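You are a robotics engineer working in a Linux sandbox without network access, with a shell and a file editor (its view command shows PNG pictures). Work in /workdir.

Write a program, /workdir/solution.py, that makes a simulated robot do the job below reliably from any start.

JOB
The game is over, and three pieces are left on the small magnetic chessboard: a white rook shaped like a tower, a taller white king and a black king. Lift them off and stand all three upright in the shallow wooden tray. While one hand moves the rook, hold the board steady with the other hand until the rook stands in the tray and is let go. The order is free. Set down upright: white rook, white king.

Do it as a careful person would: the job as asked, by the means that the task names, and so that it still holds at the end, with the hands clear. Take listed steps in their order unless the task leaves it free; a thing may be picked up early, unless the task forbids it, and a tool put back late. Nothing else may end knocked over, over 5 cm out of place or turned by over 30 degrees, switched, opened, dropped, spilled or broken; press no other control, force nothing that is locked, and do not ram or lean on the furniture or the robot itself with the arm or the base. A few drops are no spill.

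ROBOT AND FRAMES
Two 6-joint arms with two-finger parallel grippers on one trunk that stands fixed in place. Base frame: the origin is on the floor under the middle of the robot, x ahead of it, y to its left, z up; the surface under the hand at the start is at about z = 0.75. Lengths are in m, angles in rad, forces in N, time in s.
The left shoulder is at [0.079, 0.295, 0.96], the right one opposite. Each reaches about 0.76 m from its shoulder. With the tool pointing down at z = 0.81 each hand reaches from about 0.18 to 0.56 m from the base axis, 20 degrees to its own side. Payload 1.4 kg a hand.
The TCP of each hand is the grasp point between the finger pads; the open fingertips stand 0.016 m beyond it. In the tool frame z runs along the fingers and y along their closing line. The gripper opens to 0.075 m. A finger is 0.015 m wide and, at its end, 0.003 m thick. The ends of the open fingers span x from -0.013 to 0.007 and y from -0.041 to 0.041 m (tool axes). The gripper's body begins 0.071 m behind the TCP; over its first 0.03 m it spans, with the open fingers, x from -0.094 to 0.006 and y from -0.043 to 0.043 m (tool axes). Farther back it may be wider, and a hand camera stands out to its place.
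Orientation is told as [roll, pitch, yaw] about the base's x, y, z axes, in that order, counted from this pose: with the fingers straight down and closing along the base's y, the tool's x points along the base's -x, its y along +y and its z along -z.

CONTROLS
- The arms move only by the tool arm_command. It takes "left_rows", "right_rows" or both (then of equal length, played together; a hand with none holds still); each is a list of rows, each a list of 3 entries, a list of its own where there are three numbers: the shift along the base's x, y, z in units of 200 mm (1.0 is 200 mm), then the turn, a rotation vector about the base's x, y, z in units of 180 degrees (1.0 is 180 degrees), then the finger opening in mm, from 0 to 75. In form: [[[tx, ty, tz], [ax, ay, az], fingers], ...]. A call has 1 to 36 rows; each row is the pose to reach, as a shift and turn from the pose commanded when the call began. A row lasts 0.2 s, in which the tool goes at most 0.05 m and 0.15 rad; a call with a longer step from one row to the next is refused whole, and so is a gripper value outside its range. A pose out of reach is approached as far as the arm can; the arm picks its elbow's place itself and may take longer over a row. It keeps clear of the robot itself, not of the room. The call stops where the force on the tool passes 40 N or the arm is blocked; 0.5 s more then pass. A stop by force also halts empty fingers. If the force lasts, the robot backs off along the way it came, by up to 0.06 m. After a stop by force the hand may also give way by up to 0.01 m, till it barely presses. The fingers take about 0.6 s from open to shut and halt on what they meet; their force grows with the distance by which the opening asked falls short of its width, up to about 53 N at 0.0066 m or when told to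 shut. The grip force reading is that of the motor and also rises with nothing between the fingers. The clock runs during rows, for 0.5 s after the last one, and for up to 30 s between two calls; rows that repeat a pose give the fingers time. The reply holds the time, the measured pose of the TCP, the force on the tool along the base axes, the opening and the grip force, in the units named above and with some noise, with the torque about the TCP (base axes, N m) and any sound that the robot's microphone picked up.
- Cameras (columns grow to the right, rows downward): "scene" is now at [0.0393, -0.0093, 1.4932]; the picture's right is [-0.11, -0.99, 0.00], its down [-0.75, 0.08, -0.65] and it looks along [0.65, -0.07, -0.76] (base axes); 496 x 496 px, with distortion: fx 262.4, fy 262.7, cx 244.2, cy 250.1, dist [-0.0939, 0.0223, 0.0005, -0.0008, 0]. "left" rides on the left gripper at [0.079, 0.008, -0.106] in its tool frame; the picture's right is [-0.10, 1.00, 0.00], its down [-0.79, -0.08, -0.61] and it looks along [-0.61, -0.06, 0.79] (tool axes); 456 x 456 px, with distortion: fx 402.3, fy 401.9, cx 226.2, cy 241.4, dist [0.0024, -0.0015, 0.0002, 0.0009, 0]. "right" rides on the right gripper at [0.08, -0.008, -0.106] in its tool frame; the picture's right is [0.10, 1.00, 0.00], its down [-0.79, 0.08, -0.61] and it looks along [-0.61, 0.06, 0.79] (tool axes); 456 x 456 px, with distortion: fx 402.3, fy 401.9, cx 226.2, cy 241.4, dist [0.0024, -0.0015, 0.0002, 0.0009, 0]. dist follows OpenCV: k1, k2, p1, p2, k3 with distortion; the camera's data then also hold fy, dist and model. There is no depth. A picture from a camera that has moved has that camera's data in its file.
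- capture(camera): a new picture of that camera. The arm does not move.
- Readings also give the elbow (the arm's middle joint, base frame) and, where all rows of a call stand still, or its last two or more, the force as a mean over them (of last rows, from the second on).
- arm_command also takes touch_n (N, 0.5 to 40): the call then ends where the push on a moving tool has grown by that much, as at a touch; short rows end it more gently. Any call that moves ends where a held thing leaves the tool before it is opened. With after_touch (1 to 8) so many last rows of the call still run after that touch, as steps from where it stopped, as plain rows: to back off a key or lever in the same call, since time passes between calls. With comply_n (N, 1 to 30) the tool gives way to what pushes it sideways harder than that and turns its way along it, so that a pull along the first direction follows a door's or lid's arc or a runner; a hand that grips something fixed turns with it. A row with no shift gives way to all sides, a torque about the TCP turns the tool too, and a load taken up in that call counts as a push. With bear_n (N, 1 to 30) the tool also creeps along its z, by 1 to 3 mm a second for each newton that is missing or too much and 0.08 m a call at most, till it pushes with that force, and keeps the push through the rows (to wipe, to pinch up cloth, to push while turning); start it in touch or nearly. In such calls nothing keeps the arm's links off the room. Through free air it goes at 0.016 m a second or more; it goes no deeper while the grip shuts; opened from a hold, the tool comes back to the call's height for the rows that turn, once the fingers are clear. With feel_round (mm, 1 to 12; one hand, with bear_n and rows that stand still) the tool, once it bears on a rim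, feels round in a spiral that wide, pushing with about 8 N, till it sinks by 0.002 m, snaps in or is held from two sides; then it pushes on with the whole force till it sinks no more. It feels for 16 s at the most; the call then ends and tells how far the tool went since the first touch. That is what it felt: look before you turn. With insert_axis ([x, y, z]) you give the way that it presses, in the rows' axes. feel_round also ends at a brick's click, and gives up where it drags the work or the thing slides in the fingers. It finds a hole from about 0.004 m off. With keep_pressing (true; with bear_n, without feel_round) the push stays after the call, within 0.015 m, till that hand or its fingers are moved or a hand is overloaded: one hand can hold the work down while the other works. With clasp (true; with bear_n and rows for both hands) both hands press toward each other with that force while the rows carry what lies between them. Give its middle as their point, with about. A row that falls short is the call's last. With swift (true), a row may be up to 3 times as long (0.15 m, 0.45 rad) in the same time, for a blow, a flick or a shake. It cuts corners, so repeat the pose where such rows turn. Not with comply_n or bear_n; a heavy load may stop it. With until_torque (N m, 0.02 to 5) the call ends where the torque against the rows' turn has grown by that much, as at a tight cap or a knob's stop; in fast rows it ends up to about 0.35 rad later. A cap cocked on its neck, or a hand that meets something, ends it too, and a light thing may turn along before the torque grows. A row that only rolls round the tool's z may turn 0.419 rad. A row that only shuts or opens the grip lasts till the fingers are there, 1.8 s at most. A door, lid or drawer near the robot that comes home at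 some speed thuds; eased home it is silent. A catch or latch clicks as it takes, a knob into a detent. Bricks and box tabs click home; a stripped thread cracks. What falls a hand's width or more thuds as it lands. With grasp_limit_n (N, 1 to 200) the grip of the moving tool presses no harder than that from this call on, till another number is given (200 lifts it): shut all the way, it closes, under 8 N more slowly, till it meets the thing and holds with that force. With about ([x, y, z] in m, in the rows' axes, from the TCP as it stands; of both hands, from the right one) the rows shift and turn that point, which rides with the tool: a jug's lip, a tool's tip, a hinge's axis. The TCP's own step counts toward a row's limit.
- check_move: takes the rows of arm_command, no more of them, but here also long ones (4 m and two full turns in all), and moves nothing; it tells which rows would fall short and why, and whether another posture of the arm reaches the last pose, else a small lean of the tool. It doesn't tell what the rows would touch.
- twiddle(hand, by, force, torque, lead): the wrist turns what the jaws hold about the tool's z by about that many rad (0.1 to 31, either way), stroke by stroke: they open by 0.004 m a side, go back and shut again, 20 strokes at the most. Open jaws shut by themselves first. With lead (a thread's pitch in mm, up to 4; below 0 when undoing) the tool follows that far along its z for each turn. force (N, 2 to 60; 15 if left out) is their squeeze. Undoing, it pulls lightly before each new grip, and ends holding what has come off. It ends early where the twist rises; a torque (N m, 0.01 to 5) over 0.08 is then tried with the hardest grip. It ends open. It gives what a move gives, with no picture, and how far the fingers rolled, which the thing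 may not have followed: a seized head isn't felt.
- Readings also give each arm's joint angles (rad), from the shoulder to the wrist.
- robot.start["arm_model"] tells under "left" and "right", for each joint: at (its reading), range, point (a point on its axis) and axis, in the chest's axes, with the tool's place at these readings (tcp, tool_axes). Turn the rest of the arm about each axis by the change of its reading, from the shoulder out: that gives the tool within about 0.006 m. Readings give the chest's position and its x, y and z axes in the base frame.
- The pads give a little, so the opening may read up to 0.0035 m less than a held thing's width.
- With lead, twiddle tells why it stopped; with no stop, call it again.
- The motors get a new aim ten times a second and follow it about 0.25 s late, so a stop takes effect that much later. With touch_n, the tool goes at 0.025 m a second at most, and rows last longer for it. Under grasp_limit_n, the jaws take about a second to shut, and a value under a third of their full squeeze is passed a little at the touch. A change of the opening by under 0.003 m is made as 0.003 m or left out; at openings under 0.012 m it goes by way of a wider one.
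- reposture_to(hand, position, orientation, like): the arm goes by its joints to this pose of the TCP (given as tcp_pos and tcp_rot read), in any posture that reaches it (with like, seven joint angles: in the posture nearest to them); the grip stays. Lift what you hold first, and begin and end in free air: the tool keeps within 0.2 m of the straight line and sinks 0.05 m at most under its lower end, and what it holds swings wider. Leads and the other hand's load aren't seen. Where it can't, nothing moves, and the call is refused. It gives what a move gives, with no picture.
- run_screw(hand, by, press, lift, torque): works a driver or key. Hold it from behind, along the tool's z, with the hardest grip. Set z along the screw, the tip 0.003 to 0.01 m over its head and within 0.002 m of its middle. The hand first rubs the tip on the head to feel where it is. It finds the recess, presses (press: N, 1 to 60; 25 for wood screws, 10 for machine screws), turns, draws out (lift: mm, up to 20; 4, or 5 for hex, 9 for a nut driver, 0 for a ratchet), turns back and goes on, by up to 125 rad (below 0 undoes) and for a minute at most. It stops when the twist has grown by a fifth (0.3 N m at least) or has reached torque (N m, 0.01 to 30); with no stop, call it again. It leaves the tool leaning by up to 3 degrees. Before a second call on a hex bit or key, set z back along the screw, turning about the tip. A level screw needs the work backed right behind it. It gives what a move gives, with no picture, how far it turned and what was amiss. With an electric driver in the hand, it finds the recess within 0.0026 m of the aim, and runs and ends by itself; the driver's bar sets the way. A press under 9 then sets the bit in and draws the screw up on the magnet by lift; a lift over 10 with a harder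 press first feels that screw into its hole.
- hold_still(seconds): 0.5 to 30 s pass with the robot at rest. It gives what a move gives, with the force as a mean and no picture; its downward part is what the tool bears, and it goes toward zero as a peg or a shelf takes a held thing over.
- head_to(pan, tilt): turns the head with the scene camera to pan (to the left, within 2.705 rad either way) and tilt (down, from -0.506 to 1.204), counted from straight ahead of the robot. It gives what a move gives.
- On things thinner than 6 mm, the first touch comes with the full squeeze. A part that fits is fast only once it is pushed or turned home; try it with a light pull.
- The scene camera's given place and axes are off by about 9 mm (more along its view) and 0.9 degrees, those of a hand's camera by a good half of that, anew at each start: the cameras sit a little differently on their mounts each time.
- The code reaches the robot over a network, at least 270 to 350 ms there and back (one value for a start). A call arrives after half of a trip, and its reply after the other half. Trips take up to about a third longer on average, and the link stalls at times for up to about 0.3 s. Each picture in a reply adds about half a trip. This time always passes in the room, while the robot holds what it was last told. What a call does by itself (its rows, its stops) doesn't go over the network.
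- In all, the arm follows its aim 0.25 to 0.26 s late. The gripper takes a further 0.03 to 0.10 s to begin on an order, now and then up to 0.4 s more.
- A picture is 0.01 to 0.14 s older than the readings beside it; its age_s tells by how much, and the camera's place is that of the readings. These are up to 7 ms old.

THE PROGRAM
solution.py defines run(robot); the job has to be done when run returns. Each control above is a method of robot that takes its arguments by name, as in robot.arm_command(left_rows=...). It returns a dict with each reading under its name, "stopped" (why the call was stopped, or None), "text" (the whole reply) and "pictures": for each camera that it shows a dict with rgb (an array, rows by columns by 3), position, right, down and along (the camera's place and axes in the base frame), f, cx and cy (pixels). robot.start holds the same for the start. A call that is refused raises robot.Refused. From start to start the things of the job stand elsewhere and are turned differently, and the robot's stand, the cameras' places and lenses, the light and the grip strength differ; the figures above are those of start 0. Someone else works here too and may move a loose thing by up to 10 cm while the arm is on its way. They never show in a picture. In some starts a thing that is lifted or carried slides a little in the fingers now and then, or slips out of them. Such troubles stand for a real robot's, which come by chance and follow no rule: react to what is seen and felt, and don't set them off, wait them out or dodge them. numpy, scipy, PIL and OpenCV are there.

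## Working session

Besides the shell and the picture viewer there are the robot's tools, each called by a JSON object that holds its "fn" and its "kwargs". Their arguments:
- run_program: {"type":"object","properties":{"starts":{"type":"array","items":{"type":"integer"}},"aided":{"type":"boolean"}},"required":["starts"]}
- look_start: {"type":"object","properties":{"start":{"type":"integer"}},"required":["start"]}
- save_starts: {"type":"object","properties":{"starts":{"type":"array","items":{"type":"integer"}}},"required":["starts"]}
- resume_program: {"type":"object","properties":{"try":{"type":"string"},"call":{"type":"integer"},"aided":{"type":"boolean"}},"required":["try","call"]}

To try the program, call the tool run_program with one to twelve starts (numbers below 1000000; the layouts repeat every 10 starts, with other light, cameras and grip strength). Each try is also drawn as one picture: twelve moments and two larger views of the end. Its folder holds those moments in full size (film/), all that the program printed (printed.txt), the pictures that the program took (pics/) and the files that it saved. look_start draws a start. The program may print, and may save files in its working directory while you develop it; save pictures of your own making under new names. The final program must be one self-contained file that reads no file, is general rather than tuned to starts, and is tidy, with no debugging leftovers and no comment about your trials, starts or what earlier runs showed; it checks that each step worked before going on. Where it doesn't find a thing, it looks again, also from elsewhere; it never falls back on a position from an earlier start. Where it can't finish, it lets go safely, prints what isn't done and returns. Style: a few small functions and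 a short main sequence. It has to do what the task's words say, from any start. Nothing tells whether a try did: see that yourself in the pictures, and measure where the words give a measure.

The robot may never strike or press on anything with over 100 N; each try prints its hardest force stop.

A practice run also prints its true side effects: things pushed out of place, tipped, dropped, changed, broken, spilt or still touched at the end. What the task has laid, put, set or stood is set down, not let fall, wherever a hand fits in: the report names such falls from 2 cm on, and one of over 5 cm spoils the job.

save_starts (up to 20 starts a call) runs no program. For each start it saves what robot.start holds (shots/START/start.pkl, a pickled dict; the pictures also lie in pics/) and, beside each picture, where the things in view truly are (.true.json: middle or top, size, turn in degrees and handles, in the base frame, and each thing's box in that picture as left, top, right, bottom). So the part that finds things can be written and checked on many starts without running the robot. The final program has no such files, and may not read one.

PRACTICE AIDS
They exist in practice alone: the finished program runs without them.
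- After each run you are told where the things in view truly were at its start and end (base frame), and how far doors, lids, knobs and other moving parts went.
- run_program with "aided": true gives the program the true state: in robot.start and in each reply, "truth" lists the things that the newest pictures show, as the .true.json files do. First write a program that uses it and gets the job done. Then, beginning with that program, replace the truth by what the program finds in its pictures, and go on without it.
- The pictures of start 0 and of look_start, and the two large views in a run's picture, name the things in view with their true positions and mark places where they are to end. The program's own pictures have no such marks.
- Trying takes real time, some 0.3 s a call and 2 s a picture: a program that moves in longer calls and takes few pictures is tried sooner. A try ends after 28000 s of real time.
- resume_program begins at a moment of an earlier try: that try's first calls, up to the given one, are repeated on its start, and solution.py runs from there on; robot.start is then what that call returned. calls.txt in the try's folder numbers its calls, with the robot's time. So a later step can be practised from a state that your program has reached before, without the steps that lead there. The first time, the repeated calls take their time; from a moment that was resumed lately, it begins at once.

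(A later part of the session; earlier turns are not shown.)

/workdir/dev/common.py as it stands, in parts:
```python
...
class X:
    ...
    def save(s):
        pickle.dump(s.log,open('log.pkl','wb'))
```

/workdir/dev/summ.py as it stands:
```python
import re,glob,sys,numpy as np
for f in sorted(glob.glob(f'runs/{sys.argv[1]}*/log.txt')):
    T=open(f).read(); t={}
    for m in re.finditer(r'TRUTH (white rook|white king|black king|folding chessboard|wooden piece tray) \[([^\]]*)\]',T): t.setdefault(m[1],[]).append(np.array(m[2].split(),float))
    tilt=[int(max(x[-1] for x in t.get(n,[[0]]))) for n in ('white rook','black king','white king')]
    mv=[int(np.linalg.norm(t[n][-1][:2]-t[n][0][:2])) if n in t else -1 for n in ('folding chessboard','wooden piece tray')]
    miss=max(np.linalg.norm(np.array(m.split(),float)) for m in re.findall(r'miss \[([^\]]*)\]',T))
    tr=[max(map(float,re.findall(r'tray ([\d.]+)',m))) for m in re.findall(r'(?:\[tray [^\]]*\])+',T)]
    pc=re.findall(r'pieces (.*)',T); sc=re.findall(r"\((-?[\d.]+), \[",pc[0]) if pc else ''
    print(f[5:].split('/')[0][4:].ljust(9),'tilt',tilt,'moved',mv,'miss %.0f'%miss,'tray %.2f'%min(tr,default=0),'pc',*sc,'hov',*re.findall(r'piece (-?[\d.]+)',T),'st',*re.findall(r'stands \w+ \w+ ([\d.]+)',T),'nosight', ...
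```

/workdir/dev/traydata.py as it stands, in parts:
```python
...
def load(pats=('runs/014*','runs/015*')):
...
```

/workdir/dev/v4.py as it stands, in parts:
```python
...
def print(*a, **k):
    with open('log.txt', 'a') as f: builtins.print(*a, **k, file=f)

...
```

{"fn": "run_program", "kwargs": {"starts": [210,211,212,213,214,215,216,217,218,219], "aided": true}}

```text
start 210: the program ran to its end; ended at 230 s after 108 calls; force stops 0; side effects: none; picture: runs/028_start210/film.png
truly, at the start (base frame, m): white rook middle [0.546, 0.046, 0.77], turned -98.0 degrees; folding chessboard middle [0.566, 0.1, 0.755], turned -90.0 degrees; piece tray top [0.436, -0.004, 0.754], turned 105.0 degrees; black king middle [0.592, 0.046, 0.773], turned -90.0 degrees; white king middle [0.592, 0.077, 0.773], turned -90.0 degrees; wooden piece tray middle [0.436, -0.004, 0.757], turned 105.0 degrees; clock start and pause key middle [0.465, -0.302, 0.767], slid to -0.0 (shut 0.0, open 0.002); clock plus one minute key middle [0.465, -0.326, 0.767], slid to -0.0 (shut 0.0, open 0.002); clock lever middle [0.508, -0.32, 0.8], turned to 3.5 degrees (shut -4.0, open 4.0); chess clock middle [0.495, -0.32, 0.773], turned -90.0 degrees; white serial lead middle [0.587, -0.178, 0.755]; far chessboard half middle [0.635, 0.1, 0.758], turned to -0.0 degrees (shut 180.0, open 0.0)
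truly, at the end (base frame, m): white rook middle [0.43, 0.02, 0.763], turned -95.0 degrees; folding chessboard middle [0.569, 0.098, 0.755], turned -91.0 degrees; piece tray top [0.436, -0.004, 0.754], turned 105.0 degrees; black king middle [0.436, -0.007, 0.766], turned -123.0 degrees; white king middle [0.444, -0.034, 0.766], turned -109.0 degrees; clock start and pause key middle [0.465, -0.302, 0.767], slid to -0.0 (shut 0.0, open 0.002); clock plus one minute key middle [0.465, -0.326, 0.767], slid to -0.0 (shut 0.0, open 0.002); clock lever middle [0.508, -0.32, 0.8], turned to 3.5 degrees (shut -4.0, open 4.0); clock reset key middle [0.465, -0.35, 0.767], slid to -0.0 (shut 0.0, open 0.002); chess clock middle [0.495, -0.32, 0.773], turned -90.0 degrees; white serial lead middle [0.587, -0.178, 0.755]; carton lid middle [0.649, 0.424, 0.833], turned to -0.0 degrees (shut 0.0, open 150.0); tester ping key middle [0.647, -0.284, 0.777], slid to -0.0 (shut 0.0, open 0.002); wooden piece tray middle [0.436, -0.004, 0.757], turned 105.0 degrees; kitchen scale middle [0.555, -0.52, 0.759], turned -90.0 degrees; serial link tester middle [0.662, -0.299, 0.763], turned -90.0 degrees
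truly, parts that move: clock start and pause key slides from 0 (shut) to 2 (open) mm: -0 at the start, -0 to -0 on the way, -0 at the end; clock plus one minute key slides from 0 (shut) to 2 (open) mm: -0 at the start, -0 to -0 on the way, -0 at the end; clock lever turns from -4 (shut) to 4 (open) degrees: 3.5 at the start, 3.5 to 3.5 on the way, 3.5 at the end; far chessboard half turns from 180 (shut) to 0 (open) degrees: -0 at the start, -0 to -0 on the way, -0 at the end; carton lid turns from 0 (shut) to 150 (open) degrees: -0 at the start, -0 to -0 on the way, -0 at the end; clock reset key slides from 0 (shut) to 2 (open) mm: -0 at the start, -0 to -0 on the way, -0 at the end; tester ping key slides from 0 (shut) to 2 (open) mm: -0 at the start, -0 to -0 on the way, -0 at the end; tester clear key slides from 0 (shut) to 2 (open) mm: -0 at the start, -0 to -0 on the way, -0 at the end
All three pieces stand in the tray.

start 211: the program ran to its end; ended at 245 s after 108 calls; force stops 0; side effects: none; picture: runs/028_start211/film.png
truly, at the start (base frame, m): white rook middle [0.646, 0.096, 0.77], turned -98.0 degrees; folding chessboard middle [0.666, 0.15, 0.755], turned -90.0 degrees; piece tray top [0.478, -0.063, 0.754], turned -158.0 degrees; black king middle [0.692, 0.096, 0.773], turned -90.0 degrees; white king middle [0.692, 0.127, 0.773], turned -90.0 degrees; wooden piece tray middle [0.478, -0.063, 0.757], turned -158.0 degrees; clock lever middle [0.608, -0.27, 0.8], turned to 3.5 degrees (shut -4.0, open 4.0); chess clock middle [0.595, -0.27, 0.773], turned -90.0 degrees; white jack plug middle [0.665, -0.214, 0.754], turned 9.0 degrees; white serial lead middle [0.687, -0.128, 0.755]; far chessboard half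 middle [0.735, 0.15, 0.758], turned to -0.0 degrees (shut 180.0, open 0.0)
truly, at the end (base frame, m): white rook middle [0.51, -0.054, 0.763], turned -104.0 degrees; folding chessboard middle [0.67, 0.153, 0.755], turned -90.0 degrees; piece tray top [0.479, -0.063, 0.754], turned -158.0 degrees; black king middle [0.481, -0.065, 0.766], turned -109.0 degrees; white king middle [0.454, -0.074, 0.766], turned -113.0 degrees; clock reset key middle [0.565, -0.3, 0.767], slid to -0.0 (shut 0.0, open 0.002); clock plus one minute key middle [0.565, -0.276, 0.767], slid to -0.0 (shut 0.0, open 0.002); clock lever middle [0.608, -0.27, 0.8], turned to 3.5 degrees (shut -4.0, open 4.0); chess clock middle [0.595, -0.27, 0.773], turned -90.0 degrees; wooden piece tray middle [0.479, -0.063, 0.757], turned -158.0 degrees; kitchen scale tare button middle [0.569, -0.525, 0.769], slid to -0.0 (shut 0.0, open 0.002); kitchen scale middle [0.655, -0.47, 0.759], turned -90.0 degrees
truly, parts that move: clock lever turns from -4 (shut) to 4 (open) degrees: 3.5 at the start, 3.5 to 3.5 on the way, 3.5 at the end; far chessboard half turns from 180 (shut) to 0 (open) degrees: -0 at the start, -0 to -0 on the way, -0 at the end; carton lid turns from 0 (shut) to 150 (open) degrees: -0 at the start, -0 to -0 on the way, -0 at the end; clock reset key slides from 0 (shut) to 2 (open) mm: -0 at the start, -0 to -0 on the way, -0 at the end; clock plus one minute key slides from 0 (shut) to 2 (open) mm: -0 at the start, -0 to -0 on the way, -0 at the end; clock start and pause key slides from 0 (shut) to 2 (open) mm: -0 at the start, -0 to -0 on the way, -0 at the end; tester ping key slides from 0 (shut) to 2 (open) mm: -0 at the start, -0 to -0 on the way, -0 at the end; kitchen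 scale tare button slides from 0 (shut) to 2 (open) mm: -0 at the start, -0 to -0 on the way, -0 at the end
All three pieces stand in the tray.

start 212: the program ran to its end; ended at 245 s after 110 calls; force stops 0; side effects: none; picture: runs/028_start212/film.png
truly, at the start (base frame, m): white rook middle [0.596, -0.004, 0.77], turned -98.0 degrees; folding chessboard middle [0.616, 0.05, 0.755], turned -90.0 degrees; piece tray top [0.49, 0.021, 0.754], turned -36.0 degrees; black king middle [0.642, -0.004, 0.773], turned -90.0 degrees; white king middle [0.642, 0.027, 0.773], turned -90.0 degrees; wooden piece tray middle [0.49, 0.021, 0.757], turned -36.0 degrees; clock start and pause key middle [0.515, -0.352, 0.767], slid to -0.0 (shut 0.0, open 0.002); clock lever middle [0.558, -0.37, 0.8], turned to 3.5 degrees (shut -4.0, open 4.0); chess clock middle [0.545, -0.37, 0.773], turned -90.0 degrees; white serial lead middle [0.637, -0.228, 0.755]
truly, at the end (base frame, m): white rook middle [0.513, 0.004, 0.763], turned -89.0 degrees; folding chessboard middle [0.622, 0.047, 0.755], turned -90.0 degrees; piece tray top [0.49, 0.021, 0.754], turned -36.0 degrees; black king middle [0.491, 0.021, 0.766], turned -84.0 degrees; white king middle [0.47, 0.035, 0.766], turned -96.0 degrees; clock reset key middle [0.515, -0.4, 0.767], slid to -0.0 (shut 0.0, open 0.002); clock lever middle [0.558, -0.37, 0.8], turned to 3.5 degrees (shut -4.0, open 4.0); chess clock middle [0.545, -0.37, 0.773], turned -90.0 degrees; white jack plug middle [0.615, -0.314, 0.754], turned 9.0 degrees; wooden piece tray middle [0.49, 0.021, 0.757], turned -36.0 degrees; white serial lead middle [0.637, -0.228, 0.755]; carton lid middle [0.699, 0.374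, 0.833], turned to -0.0 degrees (shut 0.0, open 150.0); mug middle [0.56, 0.61, 0.797], turned 110.0 degrees; tester ping key middle [0.697, -0.334, 0.777], slid to -0.0 (shut 0.0, open 0.002); white carton middle [0.699, 0.38, 0.791], turned -90.0 degrees
truly, parts that move: clock start and pause key slides from 0 (shut) to 2 (open) mm: -0 at the start, -0 to -0 on the way, -0 at the end; clock lever turns from -4 (shut) to 4 (open) degrees: 3.5 at the start, 3.5 to 3.5 on the way, 3.5 at the end; carton lid turns from 0 (shut) to 150 (open) degrees: -0 at the start, -0 to -0 on the way, -0 at the end; far chessboard half turns from 180 (shut) to 0 (open) degrees: -0 at the start, -0 to -0 on the way, -0 at the end; clock plus one minute key slides from 0 (shut) to 2 (open) mm: -0 at the start, -0 to -0 on the way, -0 at the end; clock reset key slides from 0 (shut) to 2 (open) mm: -0 at the start, -0 to -0 on the way, -0 at the end; tester ping key slides from 0 (shut) to 2 (open) mm: -0 at the start, -0 to -0 on the way, -0 at the end; tester clear key slides from 0 (shut) to 2 (open) mm: -0 at the start, -0 to -0 on the way, -0 at the end
All three pieces stand in the tray.

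start 213: the program ran to its end; ended at 378 s after 151 calls; force stops 0; side effects: none; picture: runs/028_start213/film.png
truly, at the start (base frame, m): white rook middle [0.646, -0.004, 0.77], turned -98.0 degrees; folding chessboard middle [0.666, 0.05, 0.755], turned -90.0 degrees; piece tray top [0.513, 0.01, 0.754], turned -131.0 degrees; black king middle [0.692, -0.004, 0.773], turned -90.0 degrees; white king middle [0.692, 0.027, 0.773], turned -90.0 degrees; wooden piece tray middle [0.513, 0.01, 0.757], turned -131.0 degrees; far chessboard half middle [0.735, 0.05, 0.758], turned to -0.0 degrees (shut 180.0, open 0.0); chess clock middle [0.595, -0.37, 0.773], turned -90.0 degrees; white serial lead middle [0.687, -0.228, 0.755]
truly, at the end (base frame, m): white rook middle [0.529, 0.029, 0.763], turned -88.0 degrees; folding chessboard middle [0.675, 0.052, 0.755], turned -90.0 degrees; piece tray top [0.513, 0.01, 0.754], turned -131.0 degrees; black king middle [0.726, 0.007, 0.773], turned -119.0 degrees; white king middle [0.51, 0.011, 0.766], turned -101.0 degrees; clock start and pause key middle [0.565, -0.352, 0.767], slid to -0.0 (shut 0.0, open 0.002); clock plus one minute key middle [0.565, -0.376, 0.767], slid to -0.0 (shut 0.0, open 0.002); clock lever middle [0.608, -0.37, 0.8], turned to 3.5 degrees (shut -4.0, open 4.0); chess clock middle [0.595, -0.37, 0.773], turned -90.0 degrees; wooden piece tray middle [0.513, 0.01, 0.757], turned -131.0 degrees; white jack plug middle [0.665, -0.314, 0.754], turned 9.0 degrees; white serial lead middle [0.687, -0.228, 0.755]
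truly, parts that move: far chessboard half turns from 180 (shut) to 0 (open) degrees: -0 at the start, -0 to -0 on the way, -0 at the end; clock lever turns from -4 (shut) to 4 (open) degrees: 3.5 at the start, 3.5 to 3.5 on the way, 3.5 at the end; clock start and pause key slides from 0 (shut) to 2 (open) mm: -0 at the start, -0 to -0 on the way, -0 at the end; clock plus one minute key slides from 0 (shut) to 2 (open) mm: -0 at the start, -0 to -0 on the way, -0 at the end; clock reset key slides from 0 (shut) to 2 (open) mm: -0 at the start, -0 to -0 on the way, -0 at the end; carton lid turns from 0 (shut) to 150 (open) degrees: -0 at the start, -0 to -0 on the way, -0 at the end
black king: the tray is not where it was
solution.py:365: RuntimeWarning: invalid value encountered in sqrt
  widths = np.sqrt((np.interp(z, *PROFILES[name].T) ** 2 - ((rows - rise) / dip) ** 2).max(1, keepdims=True))
black king: the fingers missed the black king
black king: the right camera cannot get a view
black king: the right camera cannot get a view
Not seen standing in the tray: black king

start 214: the program ran to its end; ended at 243 s after 105 calls; force stops 0; side effects: none; picture: runs/028_start214/film.png
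truly, at the start (base frame, m): white rook middle [0.496, -0.004, 0.77], turned -98.0 degrees; folding chessboard middle [0.516, 0.05, 0.755], turned -90.0 degrees; piece tray top [0.423, -0.241, 0.754], turned -13.0 degrees; black king middle [0.542, -0.004, 0.773], turned -90.0 degrees; white king middle [0.542, 0.027, 0.773], turned -90.0 degrees; wooden piece tray middle [0.423, -0.241, 0.757], turned -13.0 degrees; far chessboard half middle [0.585, 0.05, 0.758], turned to -0.0 degrees (shut 180.0, open 0.0); clock start and pause key middle [0.415, -0.352, 0.767], slid to -0.0 (shut 0.0, open 0.002); clock lever middle [0.458, -0.37, 0.8], turned to 3.5 degrees (shut -4.0, open 4.0); clock plus one minute key middle [0.415, -0.376, 0.767], slid to -0.0 (shut 0.0, open 0.002); white serial lead middle [0.537, -0.228, 0.755]; chess clock middle [0.445, -0.37, 0.773], turned -90.0 degrees; white jack plug middle [0.515, -0.314, 0.754], turned 9.0 degrees; thin wire offcut middle [0.64, -0.036, 0.75]; grey serial plug middle [0.606, -0.148, 0.766], turned -47.0 degrees; beige serial lead middle [0.608, -0.184, 0.754]
truly, at the end (base frame, m): white rook middle [0.451, -0.246, 0.763], turned -123.0 degrees; folding chessboard middle [0.519, 0.048, 0.755], turned -90.0 degrees; piece tray top [0.423, -0.241, 0.754], turned -13.0 degrees; black king middle [0.423, -0.242, 0.766], turned -110.0 degrees; white king middle [0.394, -0.234, 0.766], turned -112.0 degrees; clock start and pause key middle [0.415, -0.352, 0.767], slid to -0.0 (shut 0.0, open 0.002); clock lever middle [0.458, -0.37, 0.8], turned to 3.5 degrees (shut -4.0, open 4.0); clock plus one minute key middle [0.415, -0.376, 0.767], slid to -0.0 (shut 0.0, open 0.002); clock reset key middle [0.415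, -0.4, 0.767], slid to -0.0 (shut 0.0, open 0.002); wooden piece tray middle [0.423, -0.241, 0.757], turned -13.0 degrees; chess clock middle [0.445, -0.37, 0.773], turned -90.0 degrees; white jack plug middle [0.515, -0.314, 0.754], turned 9.0 degrees; white serial lead middle [0.537, -0.228, 0.755]; carton lid middle [0.599, 0.374, 0.833], turned to -0.0 degrees (shut 0.0, open 150.0); tester ping key middle [0.597, -0.334, 0.777], slid to -0.0 (shut 0.0, open 0.002); tester clear key middle [0.597, -0.376, 0.777], slid to -0.0 (shut 0.0, open 0.002)
truly, parts that move: far chessboard half turns from 180 (shut) to 0 (open) degrees: -0 at the start, -0 to -0 on the way, -0 at the end; clock start and pause key slides from 0 (shut) to 2 (open) mm: -0 at the start, -0 to -0 on the way, -0 at the end; clock lever turns from -4 (shut) to 4 (open) degrees: 3.5 at the start, 3.5 to 3.5 on the way, 3.5 at the end; clock plus one minute key slides from 0 (shut) to 2 (open) mm: -0 at the start, -0 to -0 on the way, -0 at the end; carton lid turns from 0 (shut) to 150 (open) degrees: -0 at the start, -0 to -0 on the way, -0 at the end; tester clear key slides from 0 (shut) to 2 (open) mm: -0 at the start, -0 to -0 on the way, -0 at the end; clock reset key slides from 0 (shut) to 2 (open) mm: -0 at the start, -0 to -0 on the way, -0 at the end; tester ping key slides from 0 (shut) to 2 (open) mm: -0 at the start, -0 to -0 on the way, -0 at the end
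All three pieces stand in the tray.

start 215: the program ran to its end; ended at 242 s after 105 calls; force stops 0; side effects: none; picture: runs/028_start215/film.png
truly, at the start (base frame, m): white rook middle [0.496, -0.004, 0.77], turned -98.0 degrees; folding chessboard middle [0.516, 0.05, 0.755], turned -90.0 degrees; piece tray top [0.337, -0.188, 0.754], turned -70.0 degrees; wooden piece tray middle [0.337, -0.188, 0.757], turned -70.0 degrees; far chessboard half middle [0.585, 0.05, 0.758], turned to -0.0 degrees (shut 180.0, open 0.0); clock start and pause key middle [0.415, -0.352, 0.767], slid to -0.0 (shut 0.0, open 0.002); clock lever middle [0.458, -0.37, 0.8], turned to 3.5 degrees (shut -4.0, open 4.0); carton lid middle [0.599, 0.374, 0.833], turned to -0.0 degrees (shut 0.0, open 150.0); white serial lead middle [0.537, -0.228, 0.755]; chess clock middle [0.445, -0.37, 0.773], turned -90.0 degrees; white carton middle [0.599, 0.38, 0.791], turned -90.0 degrees; thin wire offcut middle [0.64, -0.036, 0.75]; grey serial plug middle [0.606, -0.148, 0.766], turned -47.0 degrees; round power plug middle [0.679, -0.054, 0.814], turned -90.0 degrees; beige serial lead middle [0.608, -0.184, 0.754]; yellow gender changer middle [0.637, -0.12, 0.766], turned -47.0 degrees
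truly, at the end (base frame, m): white rook middle [0.329, -0.158, 0.763], turned -103.0 degrees; folding chessboard middle [0.517, 0.051, 0.755], turned -91.0 degrees; piece tray top [0.337, -0.188, 0.754], turned -70.0 degrees; black king middle [0.337, -0.186, 0.766], turned -97.0 degrees; white king middle [0.346, -0.216, 0.766], turned -106.0 degrees; clock start and pause key middle [0.415, -0.352, 0.767], slid to -0.0 (shut 0.0, open 0.002); clock lever middle [0.458, -0.37, 0.8], turned to 3.5 degrees (shut -4.0, open 4.0); clock plus one minute key middle [0.415, -0.376, 0.767], slid to -0.0 (shut 0.0, open 0.002); wooden piece tray middle [0.337, -0.188, 0.757], turned -70.0 degrees; clock reset key middle [0.415, -0.4, 0.767], slid to -0.0 (shut 0.0, open 0.002); chess clock middle [0.445, -0.37, 0.773], turned -90.0 degrees; white jack plug middle [0.515, -0.314, 0.754], turned 9.0 degrees; white serial lead middle [0.537, -0.228, 0.755]; carton lid middle [0.599, 0.374, 0.833], turned to -0.0 degrees (shut 0.0, open 150.0); tester ping key middle [0.597, -0.334, 0.777], slid to -0.0 (shut 0.0, open 0.002); tester clear key middle [0.597, -0.376, 0.777], slid to -0.0 (shut 0.0, open 0.002)
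truly, parts that move: far chessboard half turns from 180 (shut) to 0 (open) degrees: -0 at the start, -0 to -0 on the way, 0 at the end; clock start and pause key slides from 0 (shut) to 2 (open) mm: -0 at the start, -0 to -0 on the way, -0 at the end; clock lever turns from -4 (shut) to 4 (open) degrees: 3.5 at the start, 3.5 to 3.5 on the way, 3.5 at the end; carton lid turns from 0 (shut) to 150 (open) degrees: -0 at the start, -0 to -0 on the way, -0 at the end; clock plus one minute key slides from 0 (shut) to 2 (open) mm: -0 at the start, -0 to -0 on the way, -0 at the end; clock reset key slides from 0 (shut) to 2 (open) mm: -0 at the start, -0 to -0 on the way, -0 at the end; tester ping key slides from 0 (shut) to 2 (open) mm: -0 at the start, -0 to -0 on the way, -0 at the end; tester clear key slides from 0 (shut) to 2 (open) mm: -0 at the start, -0 to -0 on the way, -0 at the end
All three pieces stand in the tray.

start 216: the program ran to its end; ended at 243 s after 106 calls; force stops 0; side effects: none; picture: runs/028_start216/film.png
truly, at the start (base frame, m): white rook middle [0.546, 0.046, 0.77], turned -98.0 degrees; folding chessboard middle [0.566, 0.1, 0.755], turned -90.0 degrees; piece tray top [0.349, -0.046, 0.754], turned -162.0 degrees; black king middle [0.592, 0.046, 0.773], turned -90.0 degrees; white king middle [0.592, 0.077, 0.773], turned -90.0 degrees; wooden piece tray middle [0.349, -0.046, 0.757], turned -162.0 degrees; clock start and pause key middle [0.465, -0.302, 0.767], slid to -0.0 (shut 0.0, open 0.002); clock lever middle [0.508, -0.32, 0.8], turned to 3.5 degrees (shut -4.0, open 4.0); chess clock middle [0.495, -0.32, 0.773], turned -90.0 degrees; white serial lead middle [0.587, -0.178, 0.755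]; grey serial plug middle [0.656, -0.098, 0.766], turned -47.0 degrees; beige serial lead middle [0.658, -0.134, 0.754]; far chessboard half middle [0.635, 0.1, 0.758], turned to -0.0 degrees (shut 180.0, open 0.0); thin wire offcut middle [0.69, 0.014, 0.75]; serial link tester middle [0.662, -0.299, 0.763], turned -90.0 degrees; beige serial plug middle [0.711, -0.042, 0.761], turned -90.0 degrees
truly, at the end (base frame, m): white rook middle [0.378, -0.036, 0.763], turned -93.0 degrees; folding chessboard middle [0.568, 0.098, 0.755], turned -91.0 degrees; piece tray top [0.349, -0.046, 0.754], turned -161.0 degrees; black king middle [0.348, -0.046, 0.766], turned -117.0 degrees; white king middle [0.323, -0.056, 0.766], turned -121.0 degrees; clock start and pause key middle [0.465, -0.302, 0.767], slid to -0.0 (shut 0.0, open 0.002); clock plus one minute key middle [0.465, -0.326, 0.767], slid to -0.0 (shut 0.0, open 0.002); clock reset key middle [0.465, -0.35, 0.767], slid to -0.0 (shut 0.0, open 0.002); clock lever middle [0.508, -0.32, 0.8], turned to 3.5 degrees (shut -4.0, open 4.0); chess clock middle [0.495, -0.32, 0.773], turned -90.0 degrees; wooden piece tray middle [0.349, -0.046, 0.757], turned -161.0 degrees; white jack plug middle [0.565, -0.264, 0.754], turned 9.0 degrees; white serial lead middle [0.587, -0.178, 0.755]; kitchen scale tare button middle [0.469, -0.575, 0.769], slid to -0.0 (shut 0.0, open 0.002); carton lid middle [0.648, 0.424, 0.833], turned to -0.0 degrees (shut 0.0, open 150.0); tester ping key middle [0.647, -0.284, 0.777], slid to -0.0 (shut 0.0, open 0.002)
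truly, parts that move: clock start and pause key slides from 0 (shut) to 2 (open) mm: -0 at the start, -0 to -0 on the way, -0 at the end; clock lever turns from -4 (shut) to 4 (open) degrees: 3.5 at the start, 3.5 to 3.5 on the way, 3.5 at the end; far chessboard half turns from 180 (shut) to 0 (open) degrees: -0 at the start, -0 to -0 on the way, -0 at the end; carton lid turns from 0 (shut) to 150 (open) degrees: -0 at the start, -0 to -0 on the way, -0 at the end; clock plus one minute key slides from 0 (shut) to 2 (open) mm: -0 at the start, -0 to -0 on the way, -0 at the end; clock reset key slides from 0 (shut) to 2 (open) mm: -0 at the start, -0 to -0 on the way, -0 at the end; tester ping key slides from 0 (shut) to 2 (open) mm: -0 at the start, -0 to -0 on the way, -0 at the end; tester clear key slides from 0 (shut) to 2 (open) mm: -0 at the start, -0 to -0 on the way, -0 at the end
All three pieces stand in the tray.

start 217: the program ran to its end; ended at 257 s after 111 calls; force stops 0; side effects: none; picture: runs/028_start217/film.png
truly, at the start (base frame, m): white rook middle [0.496, 0.096, 0.77], turned -98.0 degrees; folding chessboard middle [0.516, 0.15, 0.755], turned -90.0 degrees; piece tray top [0.326, -0.02, 0.754], turned -95.0 degrees; black king middle [0.542, 0.096, 0.773], turned -90.0 degrees; white king middle [0.542, 0.127, 0.773], turned -90.0 degrees; wooden piece tray middle [0.326, -0.02, 0.757], turned -95.0 degrees; clock start and pause key middle [0.415, -0.252, 0.767], slid to -0.0 (shut 0.0, open 0.002); clock lever middle [0.458, -0.27, 0.8], turned to 3.5 degrees (shut -4.0, open 4.0); clock plus one minute key middle [0.415, -0.276, 0.767], slid to -0.0 (shut 0.0, open 0.002); chess clock middle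 [0.445, -0.27, 0.773], turned -90.0 degrees; white serial lead middle [0.537, -0.128, 0.755]; far chessboard half middle [0.585, 0.15, 0.758], turned to -0.0 degrees (shut 180.0, open 0.0); beige serial lead middle [0.608, -0.084, 0.754]; grey serial plug middle [0.606, -0.048, 0.766], turned -47.0 degrees; yellow gender changer middle [0.637, -0.02, 0.766], turned -47.0 degrees; thin wire offcut middle [0.64, 0.064, 0.75]
truly, at the end (base frame, m): white rook middle [0.329, 0.01, 0.763], turned -84.0 degrees; folding chessboard middle [0.518, 0.15, 0.755], turned -91.0 degrees; piece tray top [0.326, -0.02, 0.754], turned -95.0 degrees; black king middle [0.331, -0.021, 0.766], turned -113.0 degrees; white king middle [0.325, -0.051, 0.766], turned -124.0 degrees; clock lever middle [0.458, -0.27, 0.8], turned to 3.5 degrees (shut -4.0, open 4.0); clock reset key middle [0.415, -0.3, 0.767], slid to -0.0 (shut 0.0, open 0.002); clock plus one minute key middle [0.415, -0.276, 0.767], slid to -0.0 (shut 0.0, open 0.002); clock start and pause key middle [0.415, -0.252, 0.767], slid to -0.0 (shut 0.0, open 0.002); chess clock middle [0.445, -0.27, 0.773], turned -90.0 degrees; kitchen scale middle [0.505, -0.47, 0.759], turned -90.0 degrees; tester clear key middle [0.597, -0.276, 0.777], slid to -0.0 (shut 0.0, open 0.002); wooden piece tray middle [0.326, -0.02, 0.757], turned -95.0 degrees; white serial lead middle [0.537, -0.128, 0.755]; carton lid middle [0.598, 0.474, 0.833], turned to -0.0 degrees (shut 0.0, open 150.0); serial link tester middle [0.612, -0.249, 0.763], turned -90.0 degrees
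truly, parts that move: clock start and pause key slides from 0 (shut) to 2 (open) mm: -0 at the start, -0 to -0 on the way, -0 at the end; clock lever turns from -4 (shut) to 4 (open) degrees: 3.5 at the start, 3.5 to 3.5 on the way, 3.5 at the end; clock plus one minute key slides from 0 (shut) to 2 (open) mm: -0 at the start, -0 to -0 on the way, -0 at the end; far chessboard half turns from 180 (shut) to 0 (open) degrees: -0 at the start, -0 to -0 on the way, -0 at the end; carton lid turns from 0 (shut) to 150 (open) degrees: -0 at the start, -0 to -0 on the way, -0 at the end; clock reset key slides from 0 (shut) to 2 (open) mm: -0 at the start, -0 to -0 on the way, -0 at the end; tester clear key slides from 0 (shut) to 2 (open) mm: -0 at the start, -0 to -0 on the way, -0 at the end; tester ping key slides from 0 (shut) to 2 (open) mm: -0 at the start, -0 to -0 on the way, -0 at the end
All three pieces stand in the tray.

start 218: the program ran to its end; ended at 241 s after 108 calls; force stops 0; side effects: none; picture: runs/028_start218/film.png
truly, at the start (base frame, m): white rook middle [0.496, 0.046, 0.77], turned -98.0 degrees; folding chessboard middle [0.516, 0.1, 0.755], turned -90.0 degrees; piece tray top [0.343, -0.052, 0.754], turned -71.0 degrees; black king middle [0.542, 0.046, 0.773], turned -90.0 degrees; white king middle [0.542, 0.077, 0.773], turned -90.0 degrees; wooden piece tray middle [0.343, -0.052, 0.757], turned -71.0 degrees; clock start and pause key middle [0.415, -0.302, 0.767], slid to -0.0 (shut 0.0, open 0.002); clock lever middle [0.458, -0.32, 0.8], turned to 3.5 degrees (shut -4.0, open 4.0); clock plus one minute key middle [0.415, -0.326, 0.767], slid to -0.0 (shut 0.0, open 0.002); chess clock middle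 [0.445, -0.32, 0.773], turned -90.0 degrees; white serial lead middle [0.537, -0.178, 0.755]; clock reset key middle [0.415, -0.35, 0.767], slid to -0.0 (shut 0.0, open 0.002); beige serial lead middle [0.608, -0.134, 0.754]; grey serial plug middle [0.606, -0.098, 0.766], turned -47.0 degrees; serial link tester middle [0.612, -0.299, 0.763], turned -90.0 degrees; yellow gender changer middle [0.637, -0.07, 0.766], turned -47.0 degrees
truly, at the end (base frame, m): white rook middle [0.335, -0.027, 0.763], turned -94.0 degrees; folding chessboard middle [0.52, 0.097, 0.755], turned -89.0 degrees; piece tray top [0.343, -0.052, 0.754], turned -71.0 degrees; black king middle [0.342, -0.051, 0.766], turned -99.0 degrees; white king middle [0.355, -0.083, 0.766], turned -121.0 degrees; clock lever middle [0.458, -0.32, 0.8], turned to 3.5 degrees (shut -4.0, open 4.0); clock start and pause key middle [0.415, -0.302, 0.767], slid to -0.0 (shut 0.0, open 0.002); clock plus one minute key middle [0.415, -0.326, 0.767], slid to -0.0 (shut 0.0, open 0.002); clock reset key middle [0.415, -0.35, 0.767], slid to -0.0 (shut 0.0, open 0.002); chess clock middle [0.445, -0.32, 0.773], turned -90.0 degrees; white jack plug middle [0.515, -0.264, 0.754], turned 9.0 degrees; wooden piece tray middle [0.343, -0.052, 0.757], turned -71.0 degrees; white serial lead middle [0.537, -0.178, 0.755]; carton lid middle [0.599, 0.424, 0.833], turned to -0.0 degrees (shut 0.0, open 150.0); tester ping key middle [0.597, -0.284, 0.777], slid to -0.0 (shut 0.0, open 0.002); kitchen scale middle [0.505, -0.52, 0.759], turned -90.0 degrees
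truly, parts that move: clock start and pause key slides from 0 (shut) to 2 (open) mm: -0 at the start, -0 to -0 on the way, -0 at the end; clock lever turns from -4 (shut) to 4 (open) degrees: 3.5 at the start, 3.5 to 3.5 on the way, 3.5 at the end; clock plus one minute key slides from 0 (shut) to 2 (open) mm: -0 at the start, -0 to -0 on the way, -0 at the end; clock reset key slides from 0 (shut) to 2 (open) mm: -0 at the start, -0 to -0 on the way, -0 at the end; carton lid turns from 0 (shut) to 150 (open) degrees: -0 at the start, -0 to -0 on the way, -0 at the end; far chessboard half turns from 180 (shut) to 0 (open) degrees: -0 at the start, -0 to -0 on the way, -0 at the end; tester ping key slides from 0 (shut) to 2 (open) mm: -0 at the start, -0 to -0 on the way, -0 at the end; tester clear key slides from 0 (shut) to 2 (open) mm: -0 at the start, -0 to -0 on the way, -0 at the end
All three pieces stand in the tray.

start 219: the program ran to its end; ended at 239 s after 106 calls; force stops 0; side effects: none; picture: runs/028_start219/film.png
truly, at the start (base frame, m): folding chessboard middle [0.616, 0.05, 0.755], turned -90.0 degrees; piece tray top [0.442, -0.038, 0.754], turned 128.0 degrees; white king middle [0.642, 0.027, 0.773], turned -90.0 degrees; wooden piece tray middle [0.442, -0.038, 0.757], turned 128.0 degrees; clock start and pause key middle [0.515, -0.352, 0.767], slid to -0.0 (shut 0.0, open 0.002); clock plus one minute key middle [0.515, -0.376, 0.767], slid to -0.0 (shut 0.0, open 0.002); clock lever middle [0.558, -0.37, 0.8], turned to 3.5 degrees (shut -4.0, open 4.0); chess clock middle [0.545, -0.37, 0.773], turned -90.0 degrees; white serial lead middle [0.637, -0.228, 0.755]; far chessboard half middle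 [0.685, 0.05, 0.758], turned to -0.0 degrees (shut 180.0, open 0.0); beige serial lead middle [0.708, -0.184, 0.754]; grey serial plug middle [0.706, -0.148, 0.766], turned -47.0 degrees; carton lid middle [0.699, 0.374, 0.833], turned to -0.0 degrees (shut 0.0, open 150.0); yellow gender changer middle [0.737, -0.12, 0.766], turned -47.0 degrees; white carton middle [0.699, 0.38, 0.791], turned -90.0 degrees; serial link tester middle [0.712, -0.349, 0.763], turned -90.0 degrees
truly, at the end (base frame, m): white rook middle [0.463, -0.06, 0.763], turned -96.0 degrees; folding chessboard middle [0.623, 0.05, 0.755], turned -90.0 degrees; piece tray top [0.442, -0.038, 0.754], turned 128.0 degrees; black king middle [0.445, -0.038, 0.766], turned -81.0 degrees; white king middle [0.422, -0.011, 0.766], turned -106.0 degrees; clock start and pause key middle [0.515, -0.352, 0.767], slid to -0.0 (shut 0.0, open 0.002); clock plus one minute key middle [0.515, -0.376, 0.767], slid to -0.0 (shut 0.0, open 0.002); clock reset key middle [0.515, -0.4, 0.767], slid to -0.0 (shut 0.0, open 0.002); clock lever middle [0.558, -0.37, 0.8], turned to 3.5 degrees (shut -4.0, open 4.0); chess clock middle [0.545, -0.37, 0.773], turned -90.0 degrees; wooden piece tray middle [0.442, -0.038, 0.757], turned 128.0 degrees; white serial lead middle [0.637, -0.228, 0.755]; carton lid middle [0.699, 0.374, 0.833], turned to -0.0 degrees (shut 0.0, open 150.0); mug middle [0.56, 0.61, 0.797], turned 110.0 degrees; kitchen scale tare button middle [0.519, -0.625, 0.769], slid to -0.0 (shut 0.0, open 0.002); white carton middle [0.699, 0.38, 0.791], turned -90.0 degrees
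truly, parts that move: clock start and pause key slides from 0 (shut) to 2 (open) mm: -0 at the start, -0 to -0 on the way, -0 at the end; clock plus one minute key slides from 0 (shut) to 2 (open) mm: -0 at the start, -0 to -0 on the way, -0 at the end; clock lever turns from -4 (shut) to 4 (open) degrees: 3.5 at the start, 3.5 to 3.5 on the way, 3.5 at the end; far chessboard half turns from 180 (shut) to 0 (open) degrees: -0 at the start, -0 to -0 on the way, -0 at the end; carton lid turns from 0 (shut) to 150 (open) degrees: -0 at the start, -0 to -0 on the way, -0 at the end; kitchen scale tare button slides from 0 (shut) to 2 (open) mm: -0 at the start, -0 to -0 on the way, -0 at the end; tester ping key slides from 0 (shut) to 2 (open) mm: -0 at the start, -0 to -0 on the way, -0 at the end; tester clear key slides from 0 (shut) to 2 (open) mm: -0 at the start, -0 to -0 on the way, -0 at the end
All three pieces stand in the tray.
```

```bash
cd /workdir; python3 dev/summ.py 028; awk '/PICK black king/{c++} c>=1' runs/028_start213/log.txt | cut -c1-220 | grep -v "^   gap" | head -75
```

```text
start210  tilt [1, 2, 1] moved [3, 0] miss 6 tray 0.68 pc 1.02 0.15 1.05 hov 1.05 0.31 1.12 st 0.83 0.98 0.86 0.91 1.0 0.85 nosight 0 npress 4
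start211  tilt [5, 1, 1] moved [5, 0] miss 7 tray 0.78 pc 0.91 0.22 1.02 hov 0.48 0.47 0.84 st 0.94 1.0 0.83 0.77 1.0 0.82 nosight 0 npress 4
start212  tilt [1, 1, 1] moved [5, 0] miss 5 tray 0.72 pc 1.08 0.24 0.67 hov 1.06 0.23 0.94 st 0.95 1.0 0.68 0.92 1.0 0.84 nosight 0 npress 4
start213  tilt [1, 3, 1] moved [9, 0] miss 11 tray 0.49 pc 0.69 0.26 0.45 hov 0.32 0.21 1.05 st 0 0.8 0.79 0.73 0.8 nosight 5 npress 6 black king the tray is not where it was black king the fingers missed the black king black king the right camera cannot get a view black king the right camera cannot get a view
start214  tilt [1, 1, 1] moved [2, 0] miss 5 tray 0.65 pc 1.09 0.22 0.44 hov 1.08 0.07 1.1 st 0.68 1.0 0.65 0.75 0.95 0.75 nosight 0 npress 4
start215  tilt [1, 1, 1] moved [1, 0] miss 6 tray 0.72 pc 1.05 0.27 0.46 hov 1.01 0.11 1.06 st 0.67 0.96 0.47 0.64 0.96 0.37 nosight 0 npress 4
start216  tilt [1, 0, 1] moved [2, 0] miss 5 tray 0.72 pc 1.01 0.23 0.94 hov 1.04 0.33 1.11 st 0.92 0.98 0.8 0.92 1.0 0.85 nosight 0 npress 4
start217  tilt [1, 1, 1] moved [2, 0] miss 4 tray 0.69 pc 1.01 0.19 0.96 hov 0.99 0.3 1.11 st 0.91 1.0 0.75 0.74 1.0 0.46 nosight 0 npress 4
start218  tilt [1, 1, 1] moved [4, 0] miss 5 tray 0.77 pc 1.07 0.2 0.75 hov 1.04 0.01 1.09 st 0.95 1.0 0.77 0.88 1.0 0.8 nosight 0 npress 4
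start219  tilt [4, 1, 1] moved [7, 0] miss 4 tray 0.64 pc 0.92 0.27 0.7 hov 0.86 0.25 1.08 st 0.77 0.93 0.8 0.86 1.0 0.82 nosight 0 npress 4
PICK black king right 55.0
  t=134.9 right move [180.5 -10.7  -6.1] miss [-0.7 -1.8  0.8] F [9.8, 3.8, -0.4] op 0.0211
[fit 0.78]   sight right board dz 1.8 [-0.1 -0.1] moved [ 4.1 -1.8] -0.4 crept 1.3
  t=139.7 right move [ 39.3  13.3 -21. ] miss [ 0.1 -0.8 -1.3] F [-3.1, -0.5, 0.6] op 0.0211
[fit 0.77]   sight right board dz -0.1 [-0.  0.] moved [1.1 0.4] 0.1 crept 0.7
   piece 0.21 [2.6 1.6 0. ]
  t=143.4 right move [  1.3  -0.4 -31.3] miss [-1.4 -1.6 -4.6] F [-5.6, -2.5, 1.3] op 0.0211
  t=145.5 right move [-1.4 -1.6 -4.6] miss [ 0.3 -1.   0.9] F [7.5, 3.9, -1.6] op 0.0211
  right grip 0 0.0038 18.6 [-0.2 -0.5 -2.1]
  t=151.8 right move [ 0.  0. 30.] miss [0.1 0.2 0.7] F [6.9, 3.2, -0.5] op 0.0038
   TRUTH folding chessboard [674.  50. 755. -90.   0.]
   TRUTH black king [700.  -4. 804. -89.   1.]
   TRUTH white king [700.  27. 773. -90.   0.]
   check every row is in reach
PLACE black king [-1.8  0.  -0. ]
  t=159.6 right move [-216.5   -6.9   -1.9] miss [-0.2  1.2  0.7] F [0.9, 0.7, 0.1] op 0.0038
   TRUTH black king [485. -12. 802. -80.   2.]
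[tray 0.52 6][tray 0.52 6]   no sight of tray
  t=164.7 right move [-41.5 -26.9   0.7] miss [0.9 0.3 1.7] F [-1.3, -1.9, 0.5] op 0.0038
   TRUTH black king [443. -39. 802. -80.   2.]
[tray 0.50 6][tray 0.50 6]   no sight of tray
TROUBLE black king the tray is not where it was
  t=174.2 right move [258.8  35.6   4.3] miss [-1.6 -1.  -2.8] F [7.1, 3.5, -1.3] op 0.0038
   TRUTH black king [701.  -3. 804. -88.   1.]
[fit 0.84]   sight right board dz -0.6 [0.  0.1] moved [2.6 2.3] 0.7 crept 2.5
  t=177.5 right move [  1.8   1.1 -20.2] miss [3.2 1.6 7.5] F [-4.9, -2.5, -0.3] op 0.0038
  t=180.4 right move [ 3.3  1.6 -6.5] miss [-1.   0.1 -1. ] F [2.1, 1.4, -2.0] op 0.0038
   TRUTH black king [705.  -2. 773. -88.   1.]
  press 4 moved [ 1.9  1.4 -2. ] [0.78, 0.36, 2.87]
  press 4 moved [ 2.8  1.4 -3.9] [-0.7, -0.18, 3.22]
  press 4 moved [3.  1.1 3.2] [-1.71, -0.31, 4.56]
   TRUTH black king [716.   3. 773. -88.   3.]
   TRUTH white king [702.  28. 773. -89.   0.]
  press 0 moved [ 7.   3.7 21.9] [-2.73, -1.17, 3.09]
   TRUTH black king [720.   5. 776. -88.   2.]
  right grip 18 0.0176 0.0 [-12.3  -5.4 -39.5]
  t=195.9 right move [ 0.  0. 35.] miss [ 4.5  1.6 10.2] F [5.8, 2.7, -3.0] op 0.0176
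  t=202.7 right move [-392.1 -292.7  186.5] miss [-1.9 -2.6 -6.1] F [-2.9, 0.4, -0.9] op 0.0176
   TRUTH black king [724.   7. 773. -87.   2.]
scene board 0.93 [718.  52.] 0.0
scene tray 0.68 [520.  12.] 50.0
  t=212.4 left move [ 322.  -223.5 -109.1] miss [2.2 1.2 1.5] F [6.4, -2.3, -0.2] op 0.0
[fit 0.00][fit 0.90]   sight left board dz -3.2 [0.4 0.6] moved [-9.5 -4.7] 1.5 crept 1.0
  t=218.0 left move [-315.3  226.   111.5] miss [ 2.6  1.7 -0.8] F [-4.2, -0.7, -1.8] op 0.0
  t=223.8 right move [285.9 285.7 -96.5] miss [-0.1  1.4  0.5] F [-6.4, -3.5, -1.2] op 0.0176
[fit 0.89]   sight right board dz -1.0 [-0.  -0.2] moved [-6.1 -0.9] 0.5 crept 0.5
  t=229.6 right move [-287.3 -286.7   91.6] miss [ 1.  -1.4 -4. ] F [-3.7, 0.4, -2.1] op 0.0176
pieces {'white king': (0.69, [-7.6, -22.8]), 'black king': (0.29, [14.8, -44.0])} [0.89, 0.97]
PICK black king left 59.0
  t=238.1 left move [ 372.3 -274.5 -136.6] miss [-0.3 -0.3  0.6] F [2.1, 0.4, -0.7] op 0.0211
[fit 0.00][fit 0.82]   sight left board dz -3.1 [ 0.5 -0.1] moved [-1.2 -2.4] 0.2 crept 0.4
  t=242.9 left move [ 35.1 -18.9 -16.3] miss [ 0.4 -0.5  3.8] F [7.6, -2.7, -1.1] op 0.0211
[fit 0.82]   sight left board dz -0.8 [0.1 0.1] moved [ 0.3 -1.8] -0.1 crept 0.1
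  t=245.6 left move [ 0.5 -2.2  4.6] miss [ 2.6 -0.1  5.2] F [3.0, -1.1, -0.9] op 0.0211
[fit 0.80]   sight left board dz 0.0 [-0. -0.] moved [0.  0.3] -0.0 crept 0.6
  t=248.2 left move [2.6 0.3 5.2] miss [2.6 0.7 6.6] F [10.4, -4.9, -1.9] op 0.0211
[fit 0.82]   sight left board dz -0.3 [-0.   0.1] moved [0.2 0.1] 0.2 crept 0.6
  t=251.0 left move [2.8 0.9 6.9] miss [-0.1  0.8  0.3] F [7.9, -3.9, -1.7] op 0.0211
[fit 0.77]   sight left board dz -0.0 [ 0.  -0.1] moved [0.1 0.8] -0.1 crept 0.8
   piece nan [-6. -6.  0.]
  t=254.8 left move [ -0.1   1.6 -29.7] miss [ 0.3  1.9 -5.2] F [7.5, -3.5, -1.6] op 0.0211
  t=257.0 left move [ 0.3  1.9 -5.2] miss [-0.6 -0.1 -3.2] F [-4.0, 1.4, 0.6] op 0.0211
  t=259.4 left move [-0.6 -0.1 -3.2] miss [-0.2  0.1 -1.4] F [6.4, -2.5, -1.4] op 0.0211
  left grip 0 0.0 54.8 [ 3.8 -1.7  6.6]
TROUBLE black king the fingers missed the black king
  left grip 18 0.0179 0.0 [-0.2 -0.1 -0.2]
  t=267.3 left move [ 0. -0. 35.] miss [-0.7  1.   0.5] F [8.2, -3.4, -0.8] op 0.0179
  t=273.8 left move [-406.6  297.9  141.5] miss [ 1.3  1.9 -3.3] F [-2.1, 0.9, -0.4] op 0.0179
   TRUTH black king [ 725.    6.  773. -119.    0.]
scene board 0.94 [718.  52.] 0.0
scene tray 0.68 [520.  12.] 50.0
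  t=282.9 left move [ 218.  -186.2   31.9] miss [-0.2  0.5  3. ] F [5.8, -0.4, 1.1] op 0.0179
[fit 0.00][fit 0.93]   sight left board dz 5.4 [-0.8 -0.1] moved [-12.6  -1.7] 0.9 crept 0.9
  t=288.3 left move [-219.2  188.6  -37. ] miss [ 0.4  1.3 -3. ] F [1.0, 0.0, 0.8] op 0.0179
TROUBLE black king the right camera cannot get a view
```

```bash
cd /workdir; grep -nE "^ *(6[0-9]|7[0-9]|8[0-2])[ .:]" runs/028_start213/calls.txt | cut -c1-200; python3 - <<'E'
import pickle,numpy as np
from PIL import Image
D=pickle.load(open('runs/028_start213/debug.pkl','rb'))
for i,d in enumerate(D):
    n=d['now']
    if 105<n['time_s']<200: print(i,d['camera'],d.get('tag'),n['time_s'],'seen' in d,n['right_tcp_pos'],n['right_joint angles'],[l for l in n['text'].split('\n') if 'reach' in l or 'stop' in l])
L=[d for d in D if 'seen' not in d and ('approach' in d.get('tag','') or 'not_standing' in d.get('tag',''))]
Image.fromarray(np.hstack([d['picture']['rgb'][::-1,::-1] for d in L[:4]])).save('/tmp/a.png')
E
awk '/PLACE white rook/{c++} c>=1' runs/028_start213/log.txt | cut -c1-200 | grep -E "tray|stands" | head -12
```

```text
60:60 143.4 s arm_command
61:61 145.5 s arm_command
62:62 146.0 s capture
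63:63 148.5 s arm_command
64:64 151.8 s arm_command
65:65 152.2 s capture
66:66 152.8 s check_move
67:67 153.2 s check_move
68:68 159.6 s arm_command
69:69 160.1 s capture
70:70 164.7 s arm_command
71:71 165.1 s capture
72:72 174.2 s arm_command
73:73 174.6 s capture
74:74 177.5 s arm_command
75:75 180.4 s arm_command
76:76 180.8 s capture
77:77 183.2 s arm_command
78:78 185.3 s arm_command
79:79 187.3 s arm_command
80:80 187.8 s capture
81:81 190.0 s arm_command
82:82 190.3 s capture
19 right place/transfer 106.5 False [0.5264, 0.0253, 0.773] [0.613, 0.892, 0.0, 1.588, -0.157, 1.58, -0.005] []
20 right not_standing/place 112.2 False [0.5268, 0.0262, 0.8065] [0.613, 0.819, 0.0, 1.569, -0.063, 1.581, -0.005] []
21 right not_standing/place 117.8 True [0.4729, -0.0144, 0.8404] [0.607, 0.745, 0.0, 1.381, 0.574, 1.58, 0.003] []
22 left is_holding_board/transfer 117.8 True [0.4729, -0.0144, 0.8404] [0.607, 0.745, 0.0, 1.381, 0.574, 1.58, 0.003] []
23 right approach/pick 134.9 True [0.6537, -0.0242, 0.8327] [0.436, 1.049, 0.0, 1.082, 0.08, 1.578, -0.003] []
24 right approach/pick 139.7 True [0.6929, -0.0101, 0.813] [0.431, 1.37, 0.0, 0.522, 0.319, 1.583, 0.003] []
25 right transfer/bring_to_tray 145.5 False [0.6939, -0.0095, 0.7808] [0.431, 1.443, 0.0, 0.501, 0.272, 1.578, 0.0] []
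26 right transfer/bring_to_tray 151.8 False [0.6936, -0.0102, 0.808] [0.431, 1.391, 0.0, 0.499, 0.328, 1.578, 0.0] []
27 right approach/place 159.6 False [0.4773, -0.0184, 0.8054] [0.595, 0.618, 0.0, 1.997, -0.342, 1.578, -0.002] []
28 right approach/place 164.7 False [0.4349, -0.0456, 0.8044] [0.597, 0.489, 0.0, 2.244, -0.471, 1.576, 0.0] []
29 right draw_back/back_off 174.2 True [0.6953, -0.009, 0.8115] [0.429, 1.426, 0.0, 0.41, 0.38, 1.569, 0.0] []
30 right draw_back/back_off 180.4 False [0.6981, -0.0079, 0.7783] [0.429, 1.541, 0.0, 0.309, 0.363, 1.567, -0.007] []
31 right draw_back/back_off 187.3 False [0.7058, -0.004, 0.7756] [0.429, 1.574, 0.0, 0.29, 0.302, 1.567, -0.007] []
32 right draw_back/back_off 190.0 False [0.7129, -0.0002, 0.7975] [0.429, 1.553, 0.0, 0.276, 0.29, 1.567, -0.007] []
[tray 0.54 6][tray 0.54 6]   no sight of tray
[tray 0.60 4][tray 0.60 4]   sight right tray dz 0.0 [0. 0.] moved [-1.  -4.3] -0.0 crept 0.5
[tray 0.51 6][tray 0.51 8]   no sight of tray
[tray 0.47 10][tray 0.49 2]   no sight of tray
   stands white rook 0 None
[tray 0.64 4][tray 0.65 4]   sight right tray dz -1.3 [0. 0.] moved [3.5 1.7] -1.0 crept 0.6
   stands white rook 0.8 [24.4 -0.   0. ]
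[tray 0.52 6][tray 0.52 6]   no sight of tray
[tray 0.50 6][tray 0.50 6]   no sight of tray
TROUBLE black king the tray is not where it was
scene tray 0.68 [520.  12.] 50.0
scene tray 0.68 [520.  12.] 50.0
```

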